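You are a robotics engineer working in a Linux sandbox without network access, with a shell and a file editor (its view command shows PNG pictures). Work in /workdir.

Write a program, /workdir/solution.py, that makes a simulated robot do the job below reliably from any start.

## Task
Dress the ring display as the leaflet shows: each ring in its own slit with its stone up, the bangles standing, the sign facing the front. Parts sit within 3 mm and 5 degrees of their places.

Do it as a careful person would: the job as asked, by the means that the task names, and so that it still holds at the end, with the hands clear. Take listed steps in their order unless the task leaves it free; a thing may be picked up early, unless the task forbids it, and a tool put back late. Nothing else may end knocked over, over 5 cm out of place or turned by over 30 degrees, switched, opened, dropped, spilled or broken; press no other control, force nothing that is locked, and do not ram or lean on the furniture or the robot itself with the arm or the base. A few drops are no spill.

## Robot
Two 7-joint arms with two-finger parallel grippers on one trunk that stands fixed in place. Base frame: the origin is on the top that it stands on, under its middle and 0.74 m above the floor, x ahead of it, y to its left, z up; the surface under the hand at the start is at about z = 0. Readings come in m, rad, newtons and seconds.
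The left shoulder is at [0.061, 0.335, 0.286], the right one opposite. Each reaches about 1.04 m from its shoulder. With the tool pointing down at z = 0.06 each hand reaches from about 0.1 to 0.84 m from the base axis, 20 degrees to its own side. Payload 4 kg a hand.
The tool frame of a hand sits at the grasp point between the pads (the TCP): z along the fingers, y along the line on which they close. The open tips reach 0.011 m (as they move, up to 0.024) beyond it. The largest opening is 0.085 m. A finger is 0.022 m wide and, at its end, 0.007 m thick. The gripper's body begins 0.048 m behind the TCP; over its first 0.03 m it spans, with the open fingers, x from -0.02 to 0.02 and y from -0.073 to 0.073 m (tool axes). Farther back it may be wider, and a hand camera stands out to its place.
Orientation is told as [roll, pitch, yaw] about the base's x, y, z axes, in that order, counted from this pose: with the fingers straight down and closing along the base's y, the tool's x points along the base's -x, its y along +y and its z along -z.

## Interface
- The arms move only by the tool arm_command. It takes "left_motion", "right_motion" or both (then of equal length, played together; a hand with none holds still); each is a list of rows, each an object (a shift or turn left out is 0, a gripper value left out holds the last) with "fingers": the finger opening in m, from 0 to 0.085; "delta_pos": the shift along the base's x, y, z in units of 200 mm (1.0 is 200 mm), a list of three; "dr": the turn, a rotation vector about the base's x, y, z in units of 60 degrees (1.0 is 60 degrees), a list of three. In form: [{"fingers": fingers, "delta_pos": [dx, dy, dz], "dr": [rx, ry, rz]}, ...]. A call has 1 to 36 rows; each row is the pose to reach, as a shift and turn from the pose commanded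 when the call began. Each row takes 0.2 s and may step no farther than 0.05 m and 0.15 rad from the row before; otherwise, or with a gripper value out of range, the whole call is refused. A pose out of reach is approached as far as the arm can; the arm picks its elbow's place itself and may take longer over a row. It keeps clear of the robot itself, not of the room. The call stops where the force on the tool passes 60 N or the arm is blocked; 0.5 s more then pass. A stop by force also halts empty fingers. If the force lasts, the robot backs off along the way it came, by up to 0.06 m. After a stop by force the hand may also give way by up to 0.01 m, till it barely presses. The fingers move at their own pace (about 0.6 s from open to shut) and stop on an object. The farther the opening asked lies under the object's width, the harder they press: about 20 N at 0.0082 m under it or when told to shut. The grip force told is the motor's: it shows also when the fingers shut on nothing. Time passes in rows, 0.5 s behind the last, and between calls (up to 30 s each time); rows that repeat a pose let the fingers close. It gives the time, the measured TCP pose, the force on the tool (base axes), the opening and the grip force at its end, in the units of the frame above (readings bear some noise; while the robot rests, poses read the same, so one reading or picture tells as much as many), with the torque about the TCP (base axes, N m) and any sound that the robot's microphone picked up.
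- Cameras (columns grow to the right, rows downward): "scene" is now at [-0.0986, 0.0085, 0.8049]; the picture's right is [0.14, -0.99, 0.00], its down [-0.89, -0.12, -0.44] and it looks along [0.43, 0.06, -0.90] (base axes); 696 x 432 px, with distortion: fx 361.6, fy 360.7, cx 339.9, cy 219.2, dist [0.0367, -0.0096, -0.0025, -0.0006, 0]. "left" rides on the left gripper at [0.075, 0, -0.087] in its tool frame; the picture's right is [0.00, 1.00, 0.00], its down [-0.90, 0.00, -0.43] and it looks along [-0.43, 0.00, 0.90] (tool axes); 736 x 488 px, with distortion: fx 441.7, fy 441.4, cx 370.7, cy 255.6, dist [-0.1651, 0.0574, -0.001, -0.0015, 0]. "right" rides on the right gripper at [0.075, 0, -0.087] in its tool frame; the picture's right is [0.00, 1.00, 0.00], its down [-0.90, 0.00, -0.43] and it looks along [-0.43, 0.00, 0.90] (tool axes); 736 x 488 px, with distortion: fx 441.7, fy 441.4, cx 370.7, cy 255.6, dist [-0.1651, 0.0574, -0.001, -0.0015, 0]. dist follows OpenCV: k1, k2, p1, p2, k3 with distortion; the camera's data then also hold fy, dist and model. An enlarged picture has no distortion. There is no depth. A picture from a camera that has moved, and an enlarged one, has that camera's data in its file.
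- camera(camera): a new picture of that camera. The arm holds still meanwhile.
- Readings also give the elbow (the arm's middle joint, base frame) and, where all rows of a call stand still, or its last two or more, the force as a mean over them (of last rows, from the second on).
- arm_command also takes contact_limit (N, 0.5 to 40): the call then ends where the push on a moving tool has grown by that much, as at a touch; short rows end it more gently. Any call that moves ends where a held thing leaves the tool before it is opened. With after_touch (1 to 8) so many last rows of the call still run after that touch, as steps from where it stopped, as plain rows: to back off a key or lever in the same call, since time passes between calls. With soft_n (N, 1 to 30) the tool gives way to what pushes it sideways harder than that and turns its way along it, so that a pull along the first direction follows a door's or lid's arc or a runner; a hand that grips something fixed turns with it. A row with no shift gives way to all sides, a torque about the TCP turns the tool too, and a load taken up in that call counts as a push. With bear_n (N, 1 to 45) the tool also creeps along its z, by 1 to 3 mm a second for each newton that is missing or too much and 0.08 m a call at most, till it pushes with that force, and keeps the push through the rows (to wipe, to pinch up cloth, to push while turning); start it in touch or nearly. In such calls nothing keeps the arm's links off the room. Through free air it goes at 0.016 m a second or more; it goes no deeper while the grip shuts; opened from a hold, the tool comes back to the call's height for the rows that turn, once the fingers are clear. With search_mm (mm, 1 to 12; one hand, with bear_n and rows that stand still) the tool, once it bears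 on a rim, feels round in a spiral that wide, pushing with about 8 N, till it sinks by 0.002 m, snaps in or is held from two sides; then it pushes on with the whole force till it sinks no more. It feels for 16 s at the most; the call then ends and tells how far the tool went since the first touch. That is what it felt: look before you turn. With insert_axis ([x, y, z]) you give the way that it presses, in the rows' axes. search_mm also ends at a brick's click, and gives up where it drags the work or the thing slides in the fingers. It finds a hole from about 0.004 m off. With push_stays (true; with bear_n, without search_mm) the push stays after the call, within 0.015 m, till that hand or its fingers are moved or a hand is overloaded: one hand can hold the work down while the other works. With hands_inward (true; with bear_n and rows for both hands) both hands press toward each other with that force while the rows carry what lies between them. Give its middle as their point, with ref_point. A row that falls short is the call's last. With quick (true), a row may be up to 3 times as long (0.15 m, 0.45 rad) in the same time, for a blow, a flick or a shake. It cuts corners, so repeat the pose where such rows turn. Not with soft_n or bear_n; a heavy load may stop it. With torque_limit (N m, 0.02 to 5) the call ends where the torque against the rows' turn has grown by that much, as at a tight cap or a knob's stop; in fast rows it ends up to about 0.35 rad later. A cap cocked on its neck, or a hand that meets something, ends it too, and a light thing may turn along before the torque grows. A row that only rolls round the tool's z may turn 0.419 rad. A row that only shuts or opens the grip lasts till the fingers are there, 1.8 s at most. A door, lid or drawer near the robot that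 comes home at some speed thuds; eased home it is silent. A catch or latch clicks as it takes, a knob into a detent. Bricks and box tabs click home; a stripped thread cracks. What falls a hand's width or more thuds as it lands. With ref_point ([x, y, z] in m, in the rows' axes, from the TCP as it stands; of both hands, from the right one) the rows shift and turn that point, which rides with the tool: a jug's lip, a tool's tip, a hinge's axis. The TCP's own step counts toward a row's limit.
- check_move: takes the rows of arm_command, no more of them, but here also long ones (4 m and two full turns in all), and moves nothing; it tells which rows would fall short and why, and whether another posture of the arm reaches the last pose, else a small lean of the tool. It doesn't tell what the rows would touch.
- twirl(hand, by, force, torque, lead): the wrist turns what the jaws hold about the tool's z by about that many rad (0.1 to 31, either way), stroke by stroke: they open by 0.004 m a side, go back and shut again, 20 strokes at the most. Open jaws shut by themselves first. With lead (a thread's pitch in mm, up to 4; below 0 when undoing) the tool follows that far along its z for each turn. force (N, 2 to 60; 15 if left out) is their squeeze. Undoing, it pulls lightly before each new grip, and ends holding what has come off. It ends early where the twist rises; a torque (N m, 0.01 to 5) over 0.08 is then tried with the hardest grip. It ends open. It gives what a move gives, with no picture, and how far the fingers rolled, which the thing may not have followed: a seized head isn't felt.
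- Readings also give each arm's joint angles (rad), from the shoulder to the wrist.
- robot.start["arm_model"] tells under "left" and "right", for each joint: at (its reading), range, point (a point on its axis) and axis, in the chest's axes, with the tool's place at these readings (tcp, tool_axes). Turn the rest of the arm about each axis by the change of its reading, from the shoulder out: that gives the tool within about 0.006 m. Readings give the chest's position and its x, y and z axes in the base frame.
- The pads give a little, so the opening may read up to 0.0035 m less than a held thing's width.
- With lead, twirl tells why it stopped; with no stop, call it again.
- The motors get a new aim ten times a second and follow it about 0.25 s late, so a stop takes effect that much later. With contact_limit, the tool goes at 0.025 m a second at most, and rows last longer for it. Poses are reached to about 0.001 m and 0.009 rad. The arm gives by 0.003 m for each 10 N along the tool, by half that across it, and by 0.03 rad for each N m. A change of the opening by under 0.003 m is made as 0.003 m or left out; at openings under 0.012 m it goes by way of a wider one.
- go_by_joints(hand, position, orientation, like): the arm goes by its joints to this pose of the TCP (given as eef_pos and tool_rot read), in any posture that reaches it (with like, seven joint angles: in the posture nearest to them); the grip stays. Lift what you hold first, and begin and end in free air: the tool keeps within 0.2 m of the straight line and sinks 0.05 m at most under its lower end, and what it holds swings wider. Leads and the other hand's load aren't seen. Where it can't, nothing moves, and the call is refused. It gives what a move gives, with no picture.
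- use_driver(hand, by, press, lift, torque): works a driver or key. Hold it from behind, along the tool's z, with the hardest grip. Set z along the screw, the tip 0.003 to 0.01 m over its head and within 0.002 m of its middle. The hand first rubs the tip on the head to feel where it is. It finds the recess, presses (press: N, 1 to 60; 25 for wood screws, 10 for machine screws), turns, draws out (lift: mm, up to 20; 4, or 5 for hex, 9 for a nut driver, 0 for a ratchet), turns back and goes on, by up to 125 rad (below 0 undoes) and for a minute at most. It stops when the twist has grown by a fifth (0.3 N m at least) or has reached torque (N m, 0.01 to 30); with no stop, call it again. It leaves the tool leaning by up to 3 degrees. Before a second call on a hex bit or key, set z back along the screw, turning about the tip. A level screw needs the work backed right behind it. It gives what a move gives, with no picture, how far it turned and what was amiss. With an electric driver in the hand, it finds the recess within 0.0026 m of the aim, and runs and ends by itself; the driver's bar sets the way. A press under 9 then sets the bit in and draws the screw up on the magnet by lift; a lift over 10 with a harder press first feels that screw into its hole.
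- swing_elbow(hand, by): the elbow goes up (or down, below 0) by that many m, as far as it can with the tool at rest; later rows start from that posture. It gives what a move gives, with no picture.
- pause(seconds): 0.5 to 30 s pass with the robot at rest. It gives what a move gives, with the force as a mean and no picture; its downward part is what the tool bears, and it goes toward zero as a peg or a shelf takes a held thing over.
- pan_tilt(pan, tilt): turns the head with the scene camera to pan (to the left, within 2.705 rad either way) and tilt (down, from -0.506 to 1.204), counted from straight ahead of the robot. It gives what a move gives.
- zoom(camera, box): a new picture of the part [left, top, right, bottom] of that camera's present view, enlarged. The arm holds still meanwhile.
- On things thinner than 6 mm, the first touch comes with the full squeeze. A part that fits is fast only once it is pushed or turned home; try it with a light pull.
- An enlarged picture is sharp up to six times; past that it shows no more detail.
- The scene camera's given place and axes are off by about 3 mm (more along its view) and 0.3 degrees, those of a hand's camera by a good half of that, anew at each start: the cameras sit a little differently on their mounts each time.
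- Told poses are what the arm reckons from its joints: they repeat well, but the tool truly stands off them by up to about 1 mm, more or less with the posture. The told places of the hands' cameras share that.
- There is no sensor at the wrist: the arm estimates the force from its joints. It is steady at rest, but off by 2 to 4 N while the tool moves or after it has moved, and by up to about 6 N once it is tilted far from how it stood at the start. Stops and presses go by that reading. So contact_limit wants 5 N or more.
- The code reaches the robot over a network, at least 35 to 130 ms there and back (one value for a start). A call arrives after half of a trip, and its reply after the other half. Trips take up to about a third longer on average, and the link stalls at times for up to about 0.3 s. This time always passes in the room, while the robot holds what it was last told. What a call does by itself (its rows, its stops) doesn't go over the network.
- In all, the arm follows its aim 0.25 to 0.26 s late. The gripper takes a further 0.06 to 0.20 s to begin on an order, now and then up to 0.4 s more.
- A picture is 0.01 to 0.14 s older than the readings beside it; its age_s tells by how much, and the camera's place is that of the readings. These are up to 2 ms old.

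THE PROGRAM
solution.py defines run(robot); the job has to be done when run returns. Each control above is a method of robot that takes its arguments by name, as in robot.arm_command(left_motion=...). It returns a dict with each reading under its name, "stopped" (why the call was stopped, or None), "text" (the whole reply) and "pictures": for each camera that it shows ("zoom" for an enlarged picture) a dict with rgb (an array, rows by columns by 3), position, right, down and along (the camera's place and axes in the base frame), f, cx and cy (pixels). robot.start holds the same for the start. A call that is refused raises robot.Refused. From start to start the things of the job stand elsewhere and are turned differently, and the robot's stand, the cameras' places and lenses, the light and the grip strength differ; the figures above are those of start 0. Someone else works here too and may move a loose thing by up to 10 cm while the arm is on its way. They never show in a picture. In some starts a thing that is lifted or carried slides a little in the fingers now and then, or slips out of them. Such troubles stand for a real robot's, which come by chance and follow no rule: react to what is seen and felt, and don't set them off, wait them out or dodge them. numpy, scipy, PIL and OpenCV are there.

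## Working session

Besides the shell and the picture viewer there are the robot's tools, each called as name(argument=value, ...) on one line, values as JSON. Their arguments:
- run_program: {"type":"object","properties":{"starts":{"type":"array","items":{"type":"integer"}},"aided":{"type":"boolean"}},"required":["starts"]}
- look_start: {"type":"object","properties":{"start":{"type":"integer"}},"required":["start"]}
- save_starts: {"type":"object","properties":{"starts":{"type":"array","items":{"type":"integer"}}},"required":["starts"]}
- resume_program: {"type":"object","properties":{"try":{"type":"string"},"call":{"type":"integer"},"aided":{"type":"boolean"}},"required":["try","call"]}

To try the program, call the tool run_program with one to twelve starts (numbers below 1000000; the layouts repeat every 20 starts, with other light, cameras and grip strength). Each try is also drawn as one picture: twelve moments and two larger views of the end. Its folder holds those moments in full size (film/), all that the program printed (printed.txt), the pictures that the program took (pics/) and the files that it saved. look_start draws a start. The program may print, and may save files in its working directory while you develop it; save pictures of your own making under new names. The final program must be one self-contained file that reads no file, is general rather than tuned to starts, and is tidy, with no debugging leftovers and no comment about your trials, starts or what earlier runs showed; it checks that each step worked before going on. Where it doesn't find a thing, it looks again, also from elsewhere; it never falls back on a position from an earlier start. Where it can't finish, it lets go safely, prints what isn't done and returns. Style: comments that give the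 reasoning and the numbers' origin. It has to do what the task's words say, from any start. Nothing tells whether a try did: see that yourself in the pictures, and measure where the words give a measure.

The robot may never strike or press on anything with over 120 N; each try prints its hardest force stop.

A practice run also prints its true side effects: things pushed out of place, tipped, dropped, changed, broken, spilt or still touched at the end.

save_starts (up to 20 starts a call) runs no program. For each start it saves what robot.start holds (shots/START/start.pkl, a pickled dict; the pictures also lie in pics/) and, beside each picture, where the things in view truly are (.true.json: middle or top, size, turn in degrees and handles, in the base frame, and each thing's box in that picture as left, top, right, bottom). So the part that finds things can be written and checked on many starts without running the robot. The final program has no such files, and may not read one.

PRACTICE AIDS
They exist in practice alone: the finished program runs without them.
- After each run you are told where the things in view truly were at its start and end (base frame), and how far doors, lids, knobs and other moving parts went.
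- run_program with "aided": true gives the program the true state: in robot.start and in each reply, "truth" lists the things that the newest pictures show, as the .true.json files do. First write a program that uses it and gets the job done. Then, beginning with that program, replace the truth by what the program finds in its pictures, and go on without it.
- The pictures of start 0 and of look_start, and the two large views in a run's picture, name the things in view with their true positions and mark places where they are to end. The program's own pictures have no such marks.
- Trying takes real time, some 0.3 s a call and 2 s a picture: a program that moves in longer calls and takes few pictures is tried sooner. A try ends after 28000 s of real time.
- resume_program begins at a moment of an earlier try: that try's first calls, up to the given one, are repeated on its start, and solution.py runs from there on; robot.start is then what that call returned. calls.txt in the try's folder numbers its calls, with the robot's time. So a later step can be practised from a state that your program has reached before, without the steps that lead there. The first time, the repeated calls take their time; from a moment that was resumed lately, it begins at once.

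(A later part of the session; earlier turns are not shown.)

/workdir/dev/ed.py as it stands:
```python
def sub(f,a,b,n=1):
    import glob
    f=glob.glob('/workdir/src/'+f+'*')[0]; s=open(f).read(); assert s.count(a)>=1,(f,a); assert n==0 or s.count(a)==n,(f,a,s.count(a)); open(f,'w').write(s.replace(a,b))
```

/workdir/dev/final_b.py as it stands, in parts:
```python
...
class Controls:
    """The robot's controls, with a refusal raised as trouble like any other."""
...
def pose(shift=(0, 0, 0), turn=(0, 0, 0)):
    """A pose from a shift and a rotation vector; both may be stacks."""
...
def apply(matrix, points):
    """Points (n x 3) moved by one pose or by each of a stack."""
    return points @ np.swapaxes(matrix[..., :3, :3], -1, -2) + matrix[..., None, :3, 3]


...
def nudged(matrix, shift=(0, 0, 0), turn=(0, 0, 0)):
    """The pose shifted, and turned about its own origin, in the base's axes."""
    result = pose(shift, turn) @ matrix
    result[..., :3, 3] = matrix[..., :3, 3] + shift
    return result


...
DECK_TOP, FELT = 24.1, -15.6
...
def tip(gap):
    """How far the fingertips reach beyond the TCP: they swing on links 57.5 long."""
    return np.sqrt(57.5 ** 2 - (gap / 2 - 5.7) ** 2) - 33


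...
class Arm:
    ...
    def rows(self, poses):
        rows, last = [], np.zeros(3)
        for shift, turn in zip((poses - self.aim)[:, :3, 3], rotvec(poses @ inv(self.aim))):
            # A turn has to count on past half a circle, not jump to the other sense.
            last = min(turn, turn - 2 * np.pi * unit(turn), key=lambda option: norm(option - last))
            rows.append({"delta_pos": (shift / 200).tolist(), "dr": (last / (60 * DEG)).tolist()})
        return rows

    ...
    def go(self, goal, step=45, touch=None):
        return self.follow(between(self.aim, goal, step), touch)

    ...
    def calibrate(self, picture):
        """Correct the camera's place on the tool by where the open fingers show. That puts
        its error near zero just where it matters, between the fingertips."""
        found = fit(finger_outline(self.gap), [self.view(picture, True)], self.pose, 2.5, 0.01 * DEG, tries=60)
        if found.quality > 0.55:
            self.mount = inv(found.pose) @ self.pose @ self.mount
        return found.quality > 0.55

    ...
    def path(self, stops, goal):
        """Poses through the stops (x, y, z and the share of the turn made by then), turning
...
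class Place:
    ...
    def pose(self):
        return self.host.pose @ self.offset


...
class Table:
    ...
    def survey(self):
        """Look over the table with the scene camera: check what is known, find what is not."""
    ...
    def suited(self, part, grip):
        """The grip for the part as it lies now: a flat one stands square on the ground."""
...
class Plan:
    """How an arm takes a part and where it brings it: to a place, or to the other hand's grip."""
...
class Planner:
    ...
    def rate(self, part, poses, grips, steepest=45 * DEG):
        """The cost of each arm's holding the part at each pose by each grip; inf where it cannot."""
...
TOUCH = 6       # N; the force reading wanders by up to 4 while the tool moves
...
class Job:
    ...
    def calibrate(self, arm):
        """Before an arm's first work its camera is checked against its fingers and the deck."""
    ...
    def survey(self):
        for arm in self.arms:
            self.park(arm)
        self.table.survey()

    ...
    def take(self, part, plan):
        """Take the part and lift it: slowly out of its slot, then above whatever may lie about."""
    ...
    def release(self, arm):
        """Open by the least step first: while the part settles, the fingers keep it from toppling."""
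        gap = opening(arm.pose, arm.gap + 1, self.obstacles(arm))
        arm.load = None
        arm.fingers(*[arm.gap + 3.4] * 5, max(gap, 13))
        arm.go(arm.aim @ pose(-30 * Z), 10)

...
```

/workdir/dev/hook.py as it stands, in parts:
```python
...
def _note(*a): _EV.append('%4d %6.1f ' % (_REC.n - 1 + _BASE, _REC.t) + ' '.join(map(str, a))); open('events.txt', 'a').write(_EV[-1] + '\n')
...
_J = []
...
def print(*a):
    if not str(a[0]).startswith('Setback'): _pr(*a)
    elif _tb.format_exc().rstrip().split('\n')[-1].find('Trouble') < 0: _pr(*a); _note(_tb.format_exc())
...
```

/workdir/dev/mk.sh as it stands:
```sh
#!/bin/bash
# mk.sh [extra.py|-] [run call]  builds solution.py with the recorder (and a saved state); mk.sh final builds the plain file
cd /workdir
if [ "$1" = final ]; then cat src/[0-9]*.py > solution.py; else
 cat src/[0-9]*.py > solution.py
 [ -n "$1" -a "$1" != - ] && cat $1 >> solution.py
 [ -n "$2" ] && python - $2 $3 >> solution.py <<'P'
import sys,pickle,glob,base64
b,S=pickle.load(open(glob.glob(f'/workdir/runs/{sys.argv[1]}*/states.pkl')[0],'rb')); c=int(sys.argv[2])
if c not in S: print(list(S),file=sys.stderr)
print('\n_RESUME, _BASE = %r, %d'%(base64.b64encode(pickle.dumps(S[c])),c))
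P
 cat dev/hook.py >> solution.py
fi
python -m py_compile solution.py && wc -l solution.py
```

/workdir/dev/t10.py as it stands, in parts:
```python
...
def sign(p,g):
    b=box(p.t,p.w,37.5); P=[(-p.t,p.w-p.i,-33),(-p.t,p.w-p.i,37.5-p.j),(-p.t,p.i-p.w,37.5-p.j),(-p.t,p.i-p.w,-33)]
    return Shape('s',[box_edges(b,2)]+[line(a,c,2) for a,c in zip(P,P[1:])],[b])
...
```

View /workdir/v/a.png

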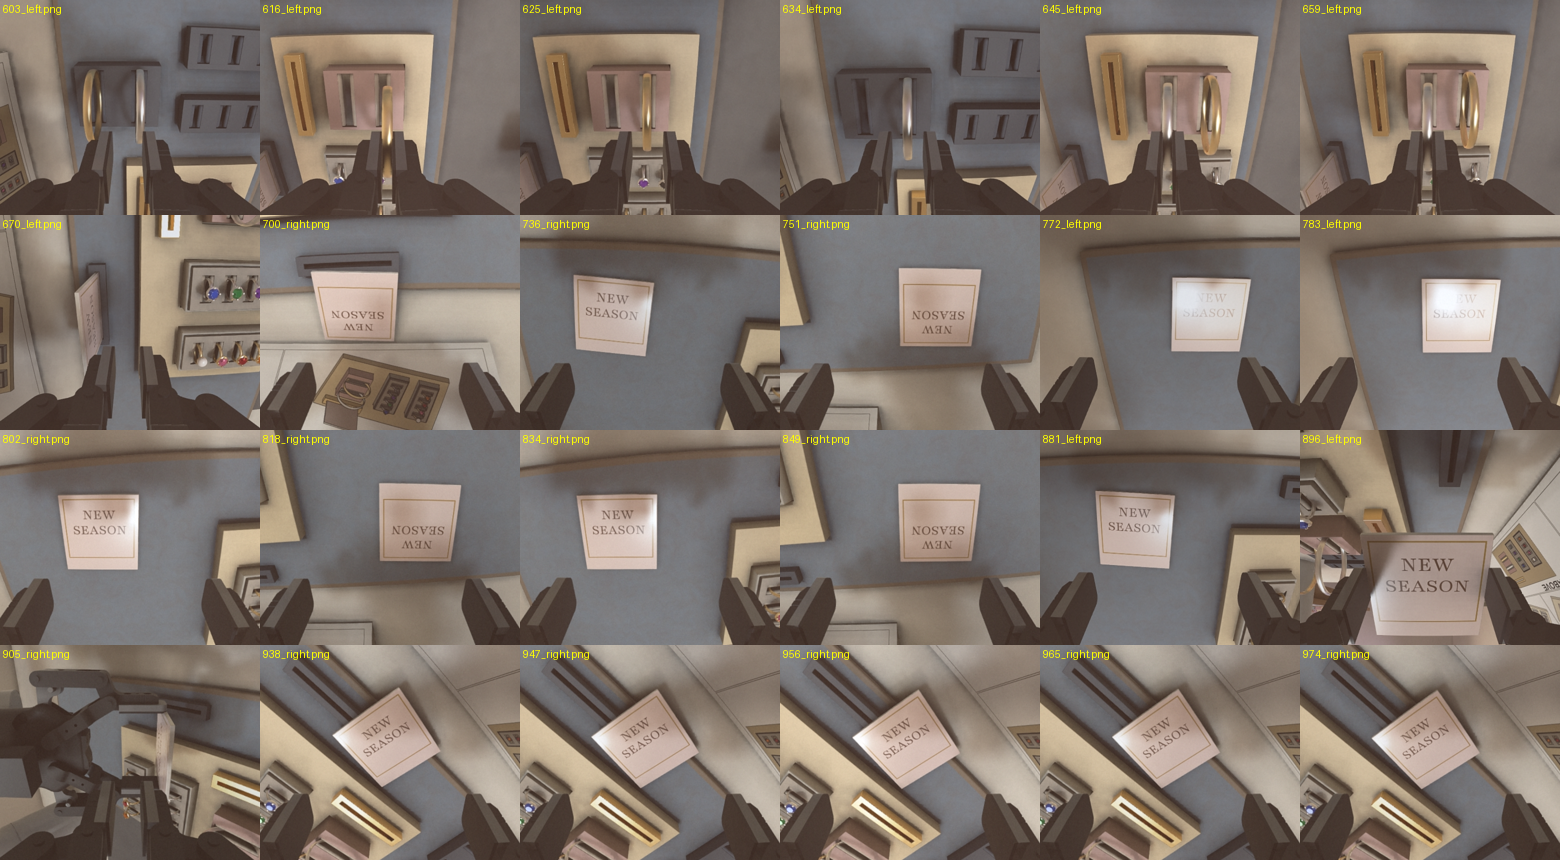

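```bash
cd /workdir; python - <<'E'
import glob,os
fs=sorted(glob.glob('/workdir/runs/035_start130/pics/*.png'),key=lambda f:int(os.path.basename(f).split('_')[0]))[3:]
C=[l.split() for l in open('/workdir/runs/035_start130/calls.txt')]
cams=[c for c in C if c[3] in('camera','zoom')]
print(len(fs),len(cams))
m={os.path.basename(f)[:-4]:c[0] for f,c in zip(fs[::-1],cams[::-1])}
print({k:m[k] for k in m if 'zoom' not in k and 680<int(k.split('_')[0])<945})
print(' '.join('%s:%s:%s'%(c[0],c[1],c[3].replace('arm_command','A').replace('check_move','c')) for c in C[665:722]))
E
sed -n 1,112p dev/hook.py | cut -c1-230
```

```text
249 249
{'942_right': '887', '938_right': '883', '924_scene': '869', '911_right': '857', '905_right': '851', '899_left': '845', '896_left': '842', '885_left': '831', '881_left': '827', '867_scene': '813', '854_right': '800', '849_right': '795', '838_right': '784', '834_right': '780', '822_right': '769', '818_right': '765', '806_right': '753', '802_right': '749', '787_left': '735', '783_left': '731', '776_left': '724', '772_left': '720', '756_right': '705', '751_right': '700', '740_right': '689', '736_right': '685', '722_scene': '671', '705_right': '655', '700_right': '650', '685_scene': '635'}
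666:834.3:c 667:837.6:A 668:840.7:A 669:845.3:go_by_joints 670:846.4:pan_tilt 671:846.5:camera 672:846.5:zoom 673:846.6:zoom 674:846.7:zoom 675:846.7:zoom 676:846.8:zoom 677:846.9:zoom 678:846.9:zoom 679:847.0:zoom 680:857.2:go_by_joints 681:857.3:c 682:860.4:A 683:861.3:A 684:862.3:pause 685:862.4:camera 686:862.9:c 687:864.0:A 688:865.1:pause 689:865.1:camera 690:869.2:A 691:870.0:A 692:871.6:A 693:873.5:A 694:874.7:A 695:874.9:c 696:878.2:A 697:881.4:A 698:882.3:A 699:883.4:pause 700:883.4:camera 701:884.0:c 702:885.9:swing_elbow 703:887.2:A 704:888.2:pause 705:888.3:camera 706:891.0:A 707:891.7:A 708:894.1:A 709:895.5:A 710:896.6:A 711:896.8:c 712:900.0:A 713:903.3:A 714:907.6:go_by_joints 715:910.8:go_by_joints 716:910.9:c 717:912.4:A 718:913.8:A 719:914.8:pause 720:914.9:camera 721:915.4:c 722:916.6:A


# ---- development only
import pickle as _pk, time as _tm, traceback as _tb
_EV = []
class _Rec:
    def __init__(s, robot): s._r = robot; s.start = robot.start; s.Refused = robot.Refused; s.t = 0; s.n = 0; s.truth = None; s.f = open('log.pkls', 'wb'); s.add(('start', {}, robot.start))
    def add(s, x): _pk.dump(x, s.f); s.n += 1
    def __getattr__(s, name):
        def call(**kw):
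            try: r = getattr(s._r, name)(**kw)
            except s.Refused as e:
                s.add((name, kw, 'REFUSED ' + str(e))); _note('REFUSED', name, e); raise
            if name == 'camera': s.truth = r.get('truth')
            q = dict(r); s.t = r.get('time', s.t)
            q['pictures'] = {k: dict(p, rgb=cv2.imencode('.png', p['rgb'])[1]) for k, p in (r.get('pictures') or {}).items() if name in ('camera', 'zoom')}
            s.add((name, kw, q))
            if name == 'swing_elbow': _note('  swing', r['text'][:0], r[kw['hand'] + '_elbow'])
            if name == 'check_move' and 'fall short' in r['text']: _note('  check:', r['text'][:260].replace('\n', ' '))
            return r
        return call
def _sh(T): return 'None' if T is None else '(%.1f %.1f %.1f|%.1f %.1f %.1f)' % (*T[:3, 3], *Rotation.from_matrix(T[:3, :3]).as_euler('xyz', True))
def _note(*a): _EV.append('%4d %6.1f ' % (_REC.n - 1 + _BASE, _REC.t) + ' '.join(map(str, a))); open('events.txt', 'a').write(_EV[-1] + '\n')
def _wrap(cls, name, after=None, before=None):
    f = getattr(cls, name)
    def g(self, *a, **k):
        b = before(self, *a, **k) if before else None
        if isinstance(b, str): _note(b)
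        try: r = f(self, *a, **k)
        except Trouble as e:
            if not hasattr(e, 'told'): e.told = 1; _note('TROUBLE', e)
            raise
        if after:
            try: m = after(self, r, b, *a, **k)
            except Exception as e: m = 'HOOK ' + name + ' ' + repr(e)
            if m: _note(m)
        return r
    setattr(cls, name, g)
_fit = fit; _FITS = []
def fit(shape, views, guesses, *a, **k):
    r = _fit(shape, views, guesses, *a, **k); _FITS.append(r); return r
_q = lambda i=-1: 'q%.2f c%.2f s%.2f' % (_FITS[i].quality, _FITS[i].coverage, _FITS[i].score)
def _rel(part):
    if part.pose is None or part.place.host.pose is None: return ''
    d = inv(part.alike(part.place.pose)) @ part.pose
    return 'off ' + _sh(d) if norm(d[:3, 3]) < 30 else ''
def _tr(p):
    tr = _REC.truth
    if not tr or p.pose is None: return ''
    tr = tr['things'] if isinstance(tr, dict) else tr
    key = {'frame': 'frame', 'pad': 'ring pad', 'block': 'block', 'sign': 'sign'}.get(p.name, p.name.split()[0] + ' ')
    c = apply(p.pose, p.shape.bounds.mean(0)[None])[0]
    b = min([x for x in tr if key in x['name']] or [None], key=lambda x: x and norm(np.array(x['centre']) * 1000 - c))
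    return 'T %s tilt %s' % ((np.array(b['centre']) * 1000).round().astype(int), b['tilt']) if b else 'T unseen'
_J = []
_wrap(Job, 'run', before=lambda s: _J.append(s))
_wrap(Planner, 'plan', after=lambda s, pl, b, p: 'NO PLAN ' + p.name if not pl else '%s %s %s %s w%.0f c%.1f C%.0f tool %s -> %s %s' % ('PUT' if pl.arm.load else 'TAKE', p.name, _sh(p.pose), pl.arm.side, pl.grip.width, pl.grip.cos
_wrap(Job, 'anchor', after=lambda s, r, b, arm, *a: '  anchor %s %s %s bias %s' % (arm.side, r, _q(), arm.bias.round(1)))
def _mine(p, n=3):
    k = [f for f in _FITS[-n:] if f.pose is p.pose]
    F = _FITS[-n:] if n else []
    if len(F) > 3: F = [F[0], max(F[1:], key=lambda f: f.score + 9 * (norm(f.pose[:3, 3] - p.pose[:3, 3]) < 1e-6))]
    return ' / '.join(('*' if norm(f.pose[:3, 3] - p.pose[:3, 3]) < 1e-6 else '') + 'q%.2f c%.2f s%.2f' % (f.quality, f.coverage, f.score) for f in F)
_wrap(Job, "see", before=lambda s, *a, **k: len(_FITS), after=lambda s, r, b, arm, p, vs, *a, **k: '  see %s %s %s m%.2f %s%s %s' % (p.name, _sh(p.pose), _mine(p, len(_FITS) - b), max(p.match(v, p.pose) for v in vs), 'DONE ' * int
_wrap(Job, 'see_host', before=lambda s, arm, h, v: h.pose, after=lambda s, r, b, arm, h, v: '  host d %s %s' % (_sh(inv(b) @ h.pose), _q()) if h is not s.table.stand else None)
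_wrap(Job, 'see_load', before=lambda s, arm, v: (arm.hold, len(_FITS)), after=lambda s, r, b, arm, v: '  load d %s %s %s' % (_sh(inv(b[0]) @ arm.hold), _mine(arm.load, len(_FITS) - b[1]), _rel(arm.load)) + _tr(arm.load))
_wrap(Job, 'grasp', before=lambda s, arm, p, g, t: t, after=lambda s, r, b, arm, p, g, t: '  grasp gap %.1f err %s' % (arm.gap, _sh(inv(b) @ arm.pose)))
_wrap(Job, 'set_down', before=lambda s, a: 'SET DOWN'); _wrap(Job, 'search_from', after=lambda s, r, b, x, y: 'SEARCHED %.0f %.0f lost %s' % (x, y, [p.name for p in s.table.parts if p.pose is None]))
_wrap(Job, 'release', before=lambda s, arm: '  release %s F %s' % (_rel(arm.load), arm.force))
_wrap(Arm, 'go_by_joints'); _wrap(Job, 'travel'); _wrap(Job, 'park'); _wrap(Job, 'put'); _wrap(Job, 'step')
_wrap(Arm, 'follow', after=lambda s, r, b, *a, **k: '  touch F %s %s' % (s.force, _rel(s.load) if s.load else '') if r else None)
_wrap(Arm, 'calibrate', after=lambda s, r, b, p: '  calibrate %s %s %s' % (s.side, _q(), s.mount[:3, 3].round(2)))
_wrap(Table, 'survey', before=lambda s: [p.pose for p in s.parts], after=lambda s, r, b: 'SURVEY ' + _sh(s.stand.pose) + ' ' + '; '.join('%s %s' % (p.name, _sh(p.pose)) for p, o in zip(s.parts, b) if p.pose is None or p.pose is no
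_wrap(Part, 'lose', before=lambda s: '  lose %s %s' % (s.name, ' / '.join('q%.2f c%.2f v%.2f' % (f.quality, f.coverage, f.evenness) for f in _FITS[-2:])))
_AF = 'bias mount parked hold failed aim shut_at white'.split()
_STATES = {}
def _save(J):
    import copy
    T = J.table
    _STATES[_REC.n - 1 + _BASE] = copy.deepcopy(dict(table={k: v for k, v in vars(T).items() if k in ()}, things=[{k: v for k, v in vars(t).items() if k in 'pose done last missed tries daring'.split()} for t in [T.stand, T.leaflet
        arms=[dict({k: v for k, v in vars(a).items() if k in _AF}, load=T.parts.index(a.load) if a.load else None) for a in J.arms]))
def _restore(J, st):
    T = J.table; vars(T).update(st['table'])
    for t, d in zip([T.stand, T.leaflet, T.basket] + T.parts, st['things']): vars(t).update(d)
    for a, d in zip(J.arms, st['arms']):
        vars(a).update(d); a.load = None if d['load'] is None else T.parts[d['load']]; a.read(_REC.start)
_wrap(Job, 'step', before=lambda s, p: _save(s))
_RESUME, _BASE = globals().get('_RESUME'), globals().get('_BASE', 0)
if _RESUME and _RESUME != "none":
    import base64 as _b64
    Job.insist = (lambda f: lambda s, a, *r: True if (a.__name__ == 'calibrate' or not getattr(s, 'began', 0) and not setattr(s, 'began', 1)) else f(s, a, *r))(Job.insist)
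    _wrap(Job, '__init__', after=lambda s, r, b, rb: _restore(s, _pk.loads(_b64.b64decode(_RESUME))))
_pr = print
def print(*a):
    if not str(a[0]).startswith('Setback'): _pr(*a)
    elif _tb.format_exc().rstrip().split('\n')[-1].find('Trouble') < 0: _pr(*a); _note(_tb.format_exc())
def _limit(s, p):
    if _REC.t > globals().get('_TMAX', 1300): raise SystemError('time')
_wrap(Job, 'step', before=_limit)
_run = globals().get('experiment', run)
def run(robot):
    global _REC
    np.set_printoptions(precision=1, suppress=True, linewidth=200)
    _REC = _Rec(robot); t = _tm.time(); open('events.txt', 'w')
    if _RESUME:
        _REC.start = dict(robot.pause(seconds=0.5), pictures={k: robot.camera(camera=k)['pictures'][k] for k in ('left', 'right')}); _REC.f = open('log.pkls', 'wb'); _REC.n = 0; _REC.add(('start', {}, _REC.start)); globals()['_BAS
    try: _run(_REC)
    except Exception as e: _note(_tb.format_exc()); print('CRASH', repr(e))
    finally:
        _note('END real %.0f cpu %.0f' % (_tm.time() - t, _tm.process_time()))
        _REC.f.close(); _pk.dump((_BASE, _STATES), open('states.pkl', 'wb'))
```

```bash
cd /workdir; cat > dev/x2.py <<'E'

# ---- development only: all but the sign count as done
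_RESUME, _TMAX = "none", 1700
_init = Table.__init__
def _i(self, robot):
    _init(self, robot)
    self.stand.pose = pose((268, 0, DECK_TOP))
    for p in self.parts[:-1]: p.pose = p.place.pose; p.done = True
Table.__init__ = _i
_cmd = Arm.command
def _c(self, rows, **o):
    r = _cmd(self, rows, **o)
    if self.pose[2, 3] < 45 and _J[0].table.parts[-1].pose is not None:
        ends = apply(self.pose, np.array([[0, s * (self.gap / 2 + 3), tip(self.gap)] for s in (1, -1)]))[:, 2]
        _note('    cmd', len(rows), rows[-1].get('fingers', ''), 'gap %.1f tips z' % self.gap, ends, 'aimz %.1f z %.1f' % (self.aim[2, 3], self.pose[2, 3]), 'F', self.force, (r or '')[:30])
    return r
Arm.command = _c
E
dev/mk.sh dev/x2.py
```

```text
2128 solution.py
```

resume_program(try="runs/035_start130", call=669, aided=true)

```text
start 130: the program ran to its end; ended at 1306 s after 346 calls; force stops 0; side effects: none; picture: runs/036_start130/film.png
truly, at the start (base frame, m): empty ring frame middle [0.163, 0.175, 0.018], turned -97.0 degrees; slotted ring pad middle [0.396, 0.19, 0.018], turned -14.0 degrees; empty ring frame middle [0.357, 0.369, 0.016], turned 134.0 degrees; slotted ring pad middle [0.235, 0.344, 0.018], turned 164.0 degrees; white pearl cocktail ring middle [0.219, -0.25, 0.03], turned -90.0 degrees; pink cocktail ring middle [0.191, -0.185, 0.029], turned -90.0 degrees; red cocktail ring middle [0.275, -0.25, 0.029], turned -90.0 degrees; orange cocktail ring middle [0.247, -0.185, 0.029], turned -90.0 degrees; blue cocktail ring middle [0.191, -0.25, 0.029], turned -90.0 degrees; green cocktail ring middle [0.275, -0.185, 0.029], turned -90.0 degrees; purple cocktail ring middle [0.247, -0.25, 0.029], turned -90.0 degrees;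 black cocktail ring middle [0.219, -0.185, 0.029], turned -90.0 degrees; slotted bangle block middle [0.364, -0.294, 0.022], turned 1.0 degrees; round gold display bangle middle [0.369, -0.205, 0.045], turned -90.0 degrees; round silver display bangle middle [0.331, -0.205, 0.045], turned -90.0 degrees; new season sign middle [0.385, 0.04, 0.047], turned -90.0 degrees
truly, at the end (base frame, m): empty ring frame middle [0.254, 0.083, 0.03], turned 90.0 degrees; slotted ring pad middle [0.254, 0.083, 0.033], turned 90.0 degrees; empty ring frame middle [0.254, 0.016, 0.03], turned 90.0 degrees; slotted ring pad middle [0.254, 0.016, 0.033], turned 91.0 degrees; white pearl cocktail ring middle [0.286, 0.082, 0.047], turned 90.0 degrees; pink cocktail ring middle [0.265, 0.083, 0.046], turned 90.0 degrees; red cocktail ring middle [0.243, 0.083, 0.046], turned 90.0 degrees; orange cocktail ring middle [0.222, 0.083, 0.046], turned -90.0 degrees; blue cocktail ring middle [0.286, 0.016, 0.046], turned 91.0 degrees; green cocktail ring middle [0.264, 0.016, 0.046], turned 92.0 degrees; purple cocktail ring middle [0.244, 0.015, 0.046], turned 91.0 degrees; black cocktail ring middle [0.222, 0.016, 0.046], turned -89.0 degrees; slotted bangle block middle [0.255, -0.069, 0.033], turned 90.0 degrees; round gold display bangle middle [0.239, -0.069, 0.064], turned -90.0 degrees; round silver display bangle middle [0.271, -0.068, 0.064], turned -90.0 degrees; new season sign middle [0.32, -0.069, 0.064], turned -90.0 degrees
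The display is dressed.
```

```bash
cd /workdir; grep -v anchor runs/036*/events.txt | cut -c1-190 | head -60
```

```text
  20  859.0 SURVEY (268.0 0.0 24.1|0.0 0.0 0.0) sign (340.6 247.5 19.6|6.1 71.9 -171.4)
  27  875.4   calibrate left q0.80 c1.00 s0.49 [ 75.4   1.8 -89.2]
  37  891.0   calibrate right q0.83 c1.00 s0.52 [ 76.    1.6 -84.8]
  37  891.0 TAKE sign (340.6 247.5 19.6|6.1 71.9 -171.4) right w70 c0.0 C15 tool (345.3 247.7 27.0|0.0 -0.0 -177.5) -> (356.5 62.5 93.3|-0.2 -36.0 65.4) HANDOVER (370.9 93.3 125.5|36.0 -1.2 
  42  896.7   see sign (340.8 250.9 9.7|131.2 89.8 -52.2) q0.55 c0.69 s0.13 / *q0.59 c0.64 s0.18 m0.61  T [341 251  11] tilt 90
  46  899.5   see sign (340.7 250.8 9.4|-61.3 89.8 115.3) q0.65 c1.16 s0.40 / *q0.64 c1.19 s0.40 m0.63  T [341 251  11] tilt 90
  47  904.3     cmd 16  gap 81.6 tips z [8.  8.1] aimz 49.7 z 20.6 F [-0.8 -0.1  0.1] stopped in row 16 (right hand)
  47  904.3   touch F [-0.8 -0.1  0.1] 
  48  905.1     cmd 1  gap 81.6 tips z [11.7 11.7] aimz 20.6 z 24.3 F [-1.4 -0.3 -4.7] 
  49  907.2     cmd 1 0.0 gap 0.0 tips z [10.4 10.5] aimz 25.4 z 34.7 F [-5.  -6.8 10.5] 
  50  909.0     cmd 1 0.0836 gap 84.0 tips z [22.4 22.8] aimz 25.4 z 34.2 F [-2.3 -0.7 -2. ] 
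  51  910.2 TROUBLE the fingers did not shut on the sign as they should
  51  910.2 TAKE sign (340.7 250.8 9.4|-61.3 89.8 115.3) right w70 c0.0 C17 tool (345.6 250.5 25.5|0.0 0.0 -3.5) -> (360.0 55.1 207.9|-0.0 45.0 -90.0) HANDOVER (360.0 101.0 231.0|45.0 0.1 17
  54  915.3   swing  [0.2329, -0.0289, 0.5231]
  58  920.3   see sign (340.9 244.6 9.8|-86.9 89.9 90.0) q0.63 c0.72 s0.22 / *q0.64 c0.64 s0.22 m0.81  T [341 245  11] tilt 90
  60  922.0     cmd 3  gap 84.0 tips z [16.1 16.4] aimz 112.6 z 27.9 F [-1.9 -0.8 -1.1] 
  62  923.1   see sign (340.8 244.6 9.5|-167.6 89.8 9.3) q0.64 c1.19 s0.40 / *q0.62 c1.23 s0.39 m0.82  T [341 245  11] tilt 90
  63  925.8     cmd 6  gap 81.2 tips z [8.3 8.1] aimz 28.3 z 20.9 F [-0.9  0.6  0.2] stopped in row 6 (right hand):
  63  925.8   touch F [-0.9  0.6  0.2] 
  64  926.6     cmd 1  gap 81.2 tips z [12.3 12.3] aimz 20.9 z 25.0 F [-1.7 -0.9 -3.9] 
  65  928.3     cmd 1 0.0 gap 70.0 tips z [9.3 9.1] aimz 25.9 z 25.7 F [-1.4  1.3 -2.3] 
  65  928.3   grasp gap 70.0 err (-0.2 -0.1 -0.2|-0.1 0.1 0.1)
  66  929.6     cmd 4  gap 70.0 tips z [23.3 23.1] aimz 25.9 z 39.7 F [-2.  -1.  -4.5] 
  67  930.6 PUT sign (340.2 244.4 45.6|135.7 89.7 -47.5) right w70 c0.0 C14 tool (345.4 244.2 61.8|-0.3 -0.0 -3.2) -> (360.0 54.9 207.7|-0.0 45.1 -90.0) HANDOVER (360.0 101.1 230.9|45.1 0.0 
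  69  931.8   lose sign q0.64 c1.19 v1.00 / q0.62 c1.23 v1.00
  69  931.8 TROUBLE the sign slipped out of the fingers
  83  943.5 SURVEY (268.0 0.0 24.1|0.0 0.0 0.0) sign (339.1 228.9 21.1|-18.0 73.0 161.3)
  83  943.5 TAKE sign (339.1 228.9 21.1|-18.0 73.0 161.3) left w70 c0.0 C17 tool (343.9 228.9 28.6|-0.0 -0.0 179.3) -> (360.0 78.3 93.1|0.6 -36.9 -91.0) HANDOVER (360.0 43.7 125.1|-36.8 -3.2
  89  958.9   see sign (339.6 230.8 9.6|-130.5 89.7 44.9) q0.55 c0.73 s0.15 / *q0.60 c0.63 s0.19 m0.28  T [340 231  11] tilt 90
  93  961.7   see sign (339.4 230.9 9.7|-132.8 89.7 42.7) q0.61 c1.32 s0.41 / *q0.62 c1.25 s0.40 m0.53  T [340 231  11] tilt 90
  94  966.0     cmd 16  gap 82.8 tips z [9.  8.8] aimz 50.5 z 21.0 F [-2.  -1.2  3.5] 
  95  966.8     cmd 1  gap 82.4 tips z [13.9 13.5] aimz 18.7 z 26.0 F [-0.5  0.2 -0.2] 
  96  969.0     cmd 1 0.0 gap 38.4 tips z [11.  10.2] aimz 25.8 z 33.5 F [-0.9 13.5 20.1] 
  97  971.9     cmd 1 0.0824 gap 82.8 tips z [24.9 23.2] aimz 25.8 z 36.2 F [-0.2 -0.2 -0.8] 
  98  973.0 TROUBLE the fingers did not shut on the sign as they should
  98  973.0 TAKE sign (339.4 230.9 9.7|-132.8 89.7 42.7) right w70 c0.0 C19 tool (344.4 230.5 25.5|0.0 -0.0 -4.5) -> (360.0 55.3 207.6|0.0 45.1 -90.0) HANDOVER (360.0 101.1 230.9|45.1 0.2 17
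 108  990.9   lose sign q0.15 c0.19 v0.43 / q0.16 c0.67 v0.36
 108  990.9 TROUBLE the sign is not where it was
 110  993.4   swing  [0.242, -0.0649, 0.557]
 123 1005.8 SURVEY (268.0 0.0 24.1|0.0 0.0 0.0) sign (339.5 205.6 21.8|-11.8 71.5 167.3)
 123 1005.8 TAKE sign (339.5 205.6 21.8|-11.8 71.5 167.3) right w70 c0.0 C19 tool (344.3 205.5 29.2|-0.0 -0.0 179.2) -> (356.5 62.5 93.3|0.5 -36.0 64.2) HANDOVER (370.9 93.3 125.5|35.9 2.3 1
 129 1024.3   see sign (338.6 208.1 9.7|115.7 89.8 -68.5) q0.55 c0.74 s0.13 / *q0.59 c0.62 s0.18 m0.66  T [339 208  11] tilt 90
 133 1027.1   see sign (338.5 208.2 9.4|3.3 90.0 179.0) q0.64 c1.10 s0.37 / *q0.61 c1.19 s0.36 m0.67  T [339 208  11] tilt 90
 134 1031.5     cmd 17  gap 82.8 tips z [8.2 8.4] aimz 50.9 z 20.3 F [-2.5 -0.9  2.6] 
 135 1033.1     cmd 1  gap 82.0 tips z [11.7 11.8] aimz 18.7 z 24.1 F [-1.9 -0.7 -2.6] 
 136 1034.5     cmd 1 0.0 gap 18.0 tips z [11.1 11.2] aimz 24.8 z 35.5 F [-3.1 -1.7 13.8] 
 137 1036.3     cmd 1 0.0824 gap 82.8 tips z [23.6 23.6] aimz 24.8 z 35.6 F [ 0.   1.5 -2.8] 
 138 1037.5 TROUBLE the fingers did not shut on the sign as they should
 138 1037.5 TAKE sign (338.5 208.2 9.4|3.3 90.0 179.0) right w70 c0.0 C17 tool (343.5 207.8 25.5|-0.0 0.0 -4.4) -> (360.0 55.1 207.8|0.0 45.0 -90.0) HANDOVER (360.0 101.0 231.0|45.0 -0.0 -18
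 141 1042.7   swing  [0.241, -0.039, 0.5301]
 145 1047.7   see sign (339.1 203.3 9.2|-150.3 89.9 25.1) *q0.65 c0.81 s0.27 / q0.61 c0.69 s0.21 m0.64  T [339 203  11] tilt 90
 147 1049.5   swing  [0.2632, -0.048, 0.5231]
 148 1050.6     cmd 3  gap 82.8 tips z [16.3 16.4] aimz 112.4 z 28.4 F [ 0.5  1.2 -0.4] 
 150 1051.7   see sign (338.8 203.2 9.8|146.9 89.7 -37.7) q0.60 c1.39 s0.42 / *q0.60 c1.23 s0.37 m0.76  T [339 203  11] tilt 90
 151 1053.7     cmd 5  gap 83.2 tips z [8.6 8.4] aimz 28.3 z 20.4 F [-1.1 -1.4  2.9] 
 152 1054.5     cmd 1  gap 82.8 tips z [13.2 13.2] aimz 18.6 z 25.2 F [-2.6 -0.8 -4.7] 
 153 1056.2     cmd 1 0.0 gap 70.0 tips z [9.4 9.4] aimz 25.3 z 25.8 F [-2.1 -0.1 -3.6] 
 153 1056.2   grasp gap 70.0 err (0.2 0.1 -0.4|-0.0 0.0 0.3)
 154 1057.5     cmd 4  gap 70.0 tips z [23.4 23.4] aimz 25.3 z 39.8 F [-2.   0.3 -4.5] 
 155 1058.5 PUT sign (338.3 202.9 45.7|133.2 89.6 -51.8) right w70 c0.0 C14 tool (343.1 202.6 61.7|-0.1 -0.0 -4.9) -> (360.0 55.2 207.9|-0.0 45.1 -90.0) HANDOVER (360.0 101.1 230.9|45.1 -0.1
```

```bash
cd /workdir; python - <<'E'
import sys; sys.path.insert(0,'dev')
from ed import sub
sub('90','''            arm.go(arm.aim @ pose(((inv(arm.aim) @ arm.pose)[2, 3] - swing_out - 0.5) * Z))
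''','''            # Unless they stay on the ground, they ride up over the edge of a flat part.
            back = 0.7 * swing_out if grip.flat else swing_out + 0.5
            arm.go(arm.aim @ pose(((inv(arm.aim) @ arm.pose)[2, 3] - back) * Z))
''')
E
cat dev/x2.py > dev/x3.py; cat >> dev/x3.py <<'E'
def experiment(robot):
    J = Job(Controls(robot)); _J.append(J); T = J.table; sign = T.parts[-1]
    J.survey()
    for a in J.arms: J.calibrate(a)
    res = []
    for i in range(12):
        try:
            if sign.pose is None: J.survey()
            for a in J.arms: a.failed = []
            grips = [g for g in (T.suited(sign, g) for g in sign.kind.grips if g.flat) if g.width == (70, 70, 75)[i % 3] and g.cost < 3.1]
            taking = J.planner.rate(sign, sign.pose[None], grips)[:, 0] + [[50 * (i // 2 % 2)], [0]] + [[0], [25]]
            k, g = np.unravel_index(taking.argmin(), taking.shape); arm = J.arms[k]
            J.take(sign, Plan(arm, grips[g], None, 0))
            here = arm.aim
            arm.go(nudged(here, (0, 0, 40)), 20); arm.go(nudged(here, (0, 0, 40), (0.5, 0, 0)), 20); arm.go(nudged(here, (0, 0, 40), (0, 0.5, 0)), 20); arm.go(here, 20)
            arm.go(nudged(here, -45 * Z), 3, TOUCH); J.release(arm); res.append(arm.side[0] + ' ok')
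        except Trouble as e: res.append(str(e))
    print(res)
E
dev/mk.sh dev/x3.py
```

```text
2148 solution.py
```

resume_program(try="runs/035_start130", call=669, aided=true)

```text
start 130: the program ran to its end; ended at 1213 s after 269 calls; force stops 0; side effects: none; picture: runs/037_start130/film.png
truly, at the start (base frame, m): empty ring frame middle [0.163, 0.175, 0.018], turned -97.0 degrees; slotted ring pad middle [0.396, 0.19, 0.018], turned -14.0 degrees; empty ring frame middle [0.357, 0.369, 0.016], turned 134.0 degrees; slotted ring pad middle [0.235, 0.344, 0.018], turned 164.0 degrees; white pearl cocktail ring middle [0.219, -0.25, 0.03], turned -90.0 degrees; pink cocktail ring middle [0.191, -0.185, 0.029], turned -90.0 degrees; red cocktail ring middle [0.275, -0.25, 0.029], turned -90.0 degrees; orange cocktail ring middle [0.247, -0.185, 0.029], turned -90.0 degrees; blue cocktail ring middle [0.191, -0.25, 0.029], turned -90.0 degrees; green cocktail ring middle [0.275, -0.185, 0.029], turned -90.0 degrees; purple cocktail ring middle [0.247, -0.25, 0.029], turned -90.0 degrees; black cocktail ring middle [0.219, -0.185, 0.029], turned -90.0 degrees; slotted bangle block middle [0.364, -0.294, 0.022], turned 1.0 degrees; round gold display bangle middle [0.369, -0.205, 0.045], turned -90.0 degrees; round silver display bangle middle [0.331, -0.205, 0.045], turned -90.0 degrees; new season sign middle [0.385, 0.04, 0.047], turned -90.0 degrees
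truly, at the end (base frame, m): empty ring frame middle [0.254, 0.083, 0.03], turned 90.0 degrees; slotted ring pad middle [0.255, 0.083, 0.033], turned 90.0 degrees; empty ring frame middle [0.254, 0.016, 0.03], turned 90.0 degrees; slotted ring pad middle [0.254, 0.016, 0.033], turned 91.0 degrees; pink cocktail ring middle [0.265, 0.083, 0.046], turned 91.0 degrees; red cocktail ring middle [0.244, 0.083, 0.046], turned 90.0 degrees; orange cocktail ring middle [0.223, 0.083, 0.046], turned -90.0 degrees; blue cocktail ring middle [0.286, 0.016, 0.046], turned 91.0 degrees; green cocktail ring middle [0.265, 0.016, 0.046], turned 92.0 degrees; purple cocktail ring middle [0.244, 0.015, 0.046], turned 91.0 degrees; black cocktail ring middle [0.222, 0.016, 0.046], turned -89.0 degrees; slotted bangle block middle [0.255, -0.069, 0.033], turned 90.0 degrees; round gold display bangle middle [0.239, -0.069, 0.064], turned -90.0 degrees; round silver display bangle middle [0.271, -0.068, 0.064], turned -90.0 degrees; new season sign middle [0.346, 0.209, 0.011], turned -95.0 degrees; display deck middle [0.268, 0.0, 0.023], turned -90.0 degrees
['the fingers did not shut on the sign as they should', 'the sign slipped out of the fingers', 'the fingers did not shut on the sign as they should', 'the fingers did not shut on the sign as they should', 'the fingers did not shut on the sign as they should', 'l ok', 'the fingers did not shut on the sign as they should', 'the fingers did not shut on the sign as they should', 'the sign slipped out of the fingers', 'the fingers did not shut on the sign as they should', 'the fingers did not shut on the sign as they should', 'r ok']
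```

```bash
cd /workdir; grep -E "cmd 1 0.0 gap|TROUBLE" runs/037*/events.txt | cut -c1-120; grep -E "TROUBLE|HANDOVER|grasp|release" runs/036*/events.txt | tail -14 | cut -c1-130
```

```text
  53  919.2     cmd 1 0.0 gap 12.4 tips z [11.4 11.4] aimz 23.7 z 35.9 F [-1.1  2.8 30.6] 
  55  922.6 TROUBLE the fingers did not shut on the sign as they should
  67  933.2     cmd 1 0.0 gap 70.0 tips z [8.9 8.9] aimz 23.9 z 25.4 F [-0.6 -0.6  5.6] 
  68  934.5 TROUBLE the sign slipped out of the fingers
  95  970.4     cmd 1 0.0 gap 0.0 tips z [10.8 10.8] aimz 22.2 z 35.0 F [-4.2  0.4 13.1] 
  97  973.5 TROUBLE the fingers did not shut on the sign as they should
 109  987.4     cmd 1 0.0 gap 0.0 tips z [10.6 10.7] aimz 23.5 z 34.9 F [-3.  -5.5 13.4] 
 111  990.3 TROUBLE the fingers did not shut on the sign as they should
 127 1015.9     cmd 1 0.0 gap 0.8 tips z [10.9 10.9] aimz 23.7 z 35.2 F [ 0.8 -0.4 29.9] 
 129 1019.3 TROUBLE the fingers did not shut on the sign as they should
 142 1034.1     cmd 1 0.0 gap 74.8 tips z [9.5 9.1] aimz 22.5 z 24.3 F [-2.   0.2  4.8] 
 167 1072.0     cmd 1 0.0 gap 0.0 tips z [11. 11.] aimz 23.9 z 35.2 F [-0.6  0.  -1.5] stopped in row 1 (right hand):
 169 1074.7 TROUBLE the fingers did not shut on the sign as they should
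 181 1086.7     cmd 1 0.0 gap 0.0 tips z [10.4 10.5] aimz 23.0 z 34.7 F [-0.7 -4.7 15.7] 
 183 1089.7 TROUBLE the fingers did not shut on the sign as they should
 199 1112.6     cmd 1 0.0 gap 74.8 tips z [ 9.8 10. ] aimz 22.6 z 24.9 F [-3.5  0.2  4.2] 
 201 1115.1 TROUBLE the sign slipped out of the fingers
 227 1152.9     cmd 1 0.0 gap 0.0 tips z [10.9 10.9] aimz 23.7 z 35.1 F [-0.9  0.5 27.4] 
 229 1156.1 TROUBLE the fingers did not shut on the sign as they should
 245 1177.8     cmd 1 0.0 gap 0.0 tips z [10.4 10.5] aimz 23.0 z 34.7 F [-0.9 -5.  15.4] 
 247 1181.3 TROUBLE the fingers did not shut on the sign as they should
 260 1195.8     cmd 1 0.0 gap 74.8 tips z [8.5 8.5] aimz 21.8 z 23.5 F [-1.6  1.7  0.8] 
 182 1092.2 PUT sign (360.2 70.5 200.0|-0.3 45.1 89.8) right w70 c0.0 C14 tool (360.4 56.0 209.0|-0.1 44.7 -90.1) -> (360.2 55.5 2
 187 1097.1 TROUBLE the sign slipped out of the fingers
 219 1140.9   grasp gap 74.8 err (-0.1 -0.8 -0.2|0.0 0.3 -0.1)
 231 1155.2   release  F [ 0.7 -0.7  1.3]
 235 1159.7 TAKE sign (342.9 249.5 9.6|144.1 89.7 -36.1) right w70 c0.0 C19 tool (347.9 249.5 25.5|-0.0 -0.0 -0.2) -> (360.0 55.2 
 255 1192.4 TROUBLE the fingers did not shut on the sign as they should
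 255 1192.4 TAKE sign (343.3 249.4 9.5|-109.7 89.9 70.1) right w70 c0.0 C22 tool (348.3 249.4 25.5|0.0 -0.0 -0.2) -> (360.0 55.1 2
 260 1195.4 TROUBLE the sign is not where it was
 274 1208.0 TAKE sign (345.3 265.9 9.2|40.0 88.0 -140.0) left w70 c0.0 C21 tool (350.3 265.9 25.5|0.0 -0.0 -180.0) -> (360.0 14.9 
 287 1232.8   grasp gap 70.0 err (-0.0 -0.0 0.2|-0.0 -0.1 -0.1)
 289 1235.1 PUT sign (343.9 266.0 45.8|-170.5 89.3 9.4) left w70 c0.0 C14 tool (348.8 266.0 61.6|0.0 0.0 179.9) -> (360.0 14.7 97.
 311 1262.3   grasp gap 2.7 err (0.3 -0.0 -0.9|0.1 0.3 0.0)
 311 1262.3   release  F [-0.1  2.9 -0.6]
 329 1291.3   release off (-0.6 -0.4 0.0|-0.1 0.2 0.2) F [-1.7  0.1  3.8]
```

```bash
cd /workdir && cp dev/final_b.py solution.py && wc -l solution.py && ls dev src runs | head -150
```

```text
2000 solution.py
dev:
base.py
cam4.npy
collect1.py
ed.py
ev.sh
final_a.py
final_b.py
g1.py
g2.py
g3.py
g4.py
g5.py
geo.py
hook.py
lib.py
lm.py
mk.sh
mont.py
probe_tilts.py
ring012.pkl
rv.py
t1.py
t10.py
t11.py
t12.py
t13.py
t14.py
t15.py
t16.py
t17.py
t18.py
t19.py
t2.py
t20.py
t21.py
t22.py
t23.py
t24.py
t25.py
t26.py
t27.py
t28.py
t29.py
t3.py
t30.py
t31.py
t32.py
t33.py
t34.py
t35.py
t36.py
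t37.py
t38.py
t39.py
t4.py
t40.py
t41.py
t42.py
t43.py
t44.py
t45.py
t46.py
t47.py
t48.py
t49.py
t5.py
t50.py
t51.py
t52.py
t53.py
t54.py
t55.py
t56.py
t57.py
t58.py
t6.py
t7.py
t8.py
t9.py
world24.pkl
world34.pkl
x1.py
x2.py
x3.py

runs:
002_start1
003_start0
004_start0
005_start0
006_start20
007_start0
008_start0
009_start24
010_start24
010_start25
010_start29
010_start31
010_start34
010_start38
011_start0
012_start0
013_start0
014_start0
015_start0
016_start0
017_start0
018_start0
019_start0
020_start0
021_start0
022_start0
022_start21
022_start22
022_start23
023_start0
023_start21
023_start22
024_start40
024_start41
024_start42
025_start43
025_start44
025_start45
025_start46
025_start47
025_start48
025_start49
025_start54
026_start50
026_start51
026_start52
026_start53
026_start55
026_start56
026_start57
026_start58
026_start59
026_start65
026_start66
026_start67
027_start58
028_start68
028_start69
028_start70
028_start71
028_start72
028_start73
028_start74
```

```bash
cd /workdir/dev && python t51.py 035 && python t52.py 035
```

```text
035_start108 max mm 1.3 | deg: fra0.0 fra0.0 pad0.1 pad0.1 ora3.8 red1.2 pin3.5 pea3.2 bla2.2 pur3.6 gre2.0 blu2.9 blo0.2 gol1.6 sil0.5 sig0.3 | minq 0.34
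035_start121 max mm 1.6 | deg: fra0.2 fra0.0 pad0.3 pad0.1 ora2.8 red0.8 pin3.4 pea2.1 bla2.7 pur2.5 gre3.2 blu3.0 blo0.2 gol1.5 sil0.5 sig0.2 | minq 0.38
035_start128 max mm 1.7 | deg: fra0.0 fra0.4 pad0.3 pad0.3 ora3.5 red2.2 pin3.2 pea3.6 bla3.1 pur0.8 gre2.5 blu2.9 blo0.2 gol0.5 sil0.3 sig2.0 | minq 0.43
035_start129 max mm 4.7 | deg: fra0.4 fra0.2 pad0.1 pad0.5 ora24.4 red21.4 pin1.1 pea0.1 bla6.1 pur4.9 gre5.4 blu0.5 blo0.1 gol1.4 sil1.1 sig2.3 | minq 0.00
035_start130 max mm 1.0 | deg: fra0.1 fra0.2 pad0.1 pad0.9 ora3.2 red5.0 pin5.1 pea1.0 bla5.2 pur4.5 gre2.7 blu2.4 blo0.0 gol1.1 sil0.8 sig0.1 | minq 0.00
035_start135 max mm 1.4 | deg: fra0.2 fra0.1 pad0.2 pad0.3 ora3.2 red4.1 pin2.5 pea2.4 bla2.6 pur2.2 gre2.3 blu3.3 blo0.0 gol1.1 sil0.9 sig0.3 | minq 0.37
035_start136 max mm 0.7 | deg: fra0.1 fra0.1 pad0.2 pad0.2 ora2.9 red1.0 pin1.8 pea1.9 bla3.5 pur2.8 gre2.5 blu3.2 blo0.0 gol0.8 sil0.4 sig0.2 | minq 0.43
035_start139 max mm 1.1 | deg: fra0.0 fra0.1 pad0.1 pad0.2 ora1.9 red3.8 pin3.0 pea2.2 bla1.5 pur2.6 gre2.9 blu3.6 blo0.2 gol1.1 sil0.7 sig0.3 | minq 0.41
035_start144 max mm 1.3 | deg: fra0.2 fra0.2 pad0.1 pad0.5 ora1.7 red0.7 pin2.0 pea2.9 bla1.8 pur4.4 gre2.6 blu2.3 blo0.1 gol1.2 sil0.5 sig0.2 | minq 0.44
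035_start145 max mm 1.7 | deg: fra0.1 fra0.1 pad0.1 pad0.1 ora1.1 red2.6 pin2.4 pea4.4 bla2.4 pur3.9 gre2.4 blu1.4 blo0.1 gol1.1 sil0.9 sig2.6 | minq 0.40
035_start148 max mm 2.0 | deg: fra0.1 fra0.1 pad0.1 pad0.1 ora2.1 red2.7 pin1.4 pea3.4 bla2.6 pur3.1 gre1.3 blu4.1 blo0.2 gol1.3 sil0.4 sig0.3 | minq 0.40
035_start154 max mm 1.4 | deg: fra0.0 fra0.4 pad0.3 pad0.3 ora1.7 red2.3 pin4.6 pea3.3 bla1.8 pur0.6 gre3.5 blu2.5 blo0.1 gol0.6 sil0.8 sig0.2 | minq 0.35
```

View /workdir/dev/v/a.png

```text
The path /workdir/dev/v/a.png does not exist. Please provide a valid path.
```

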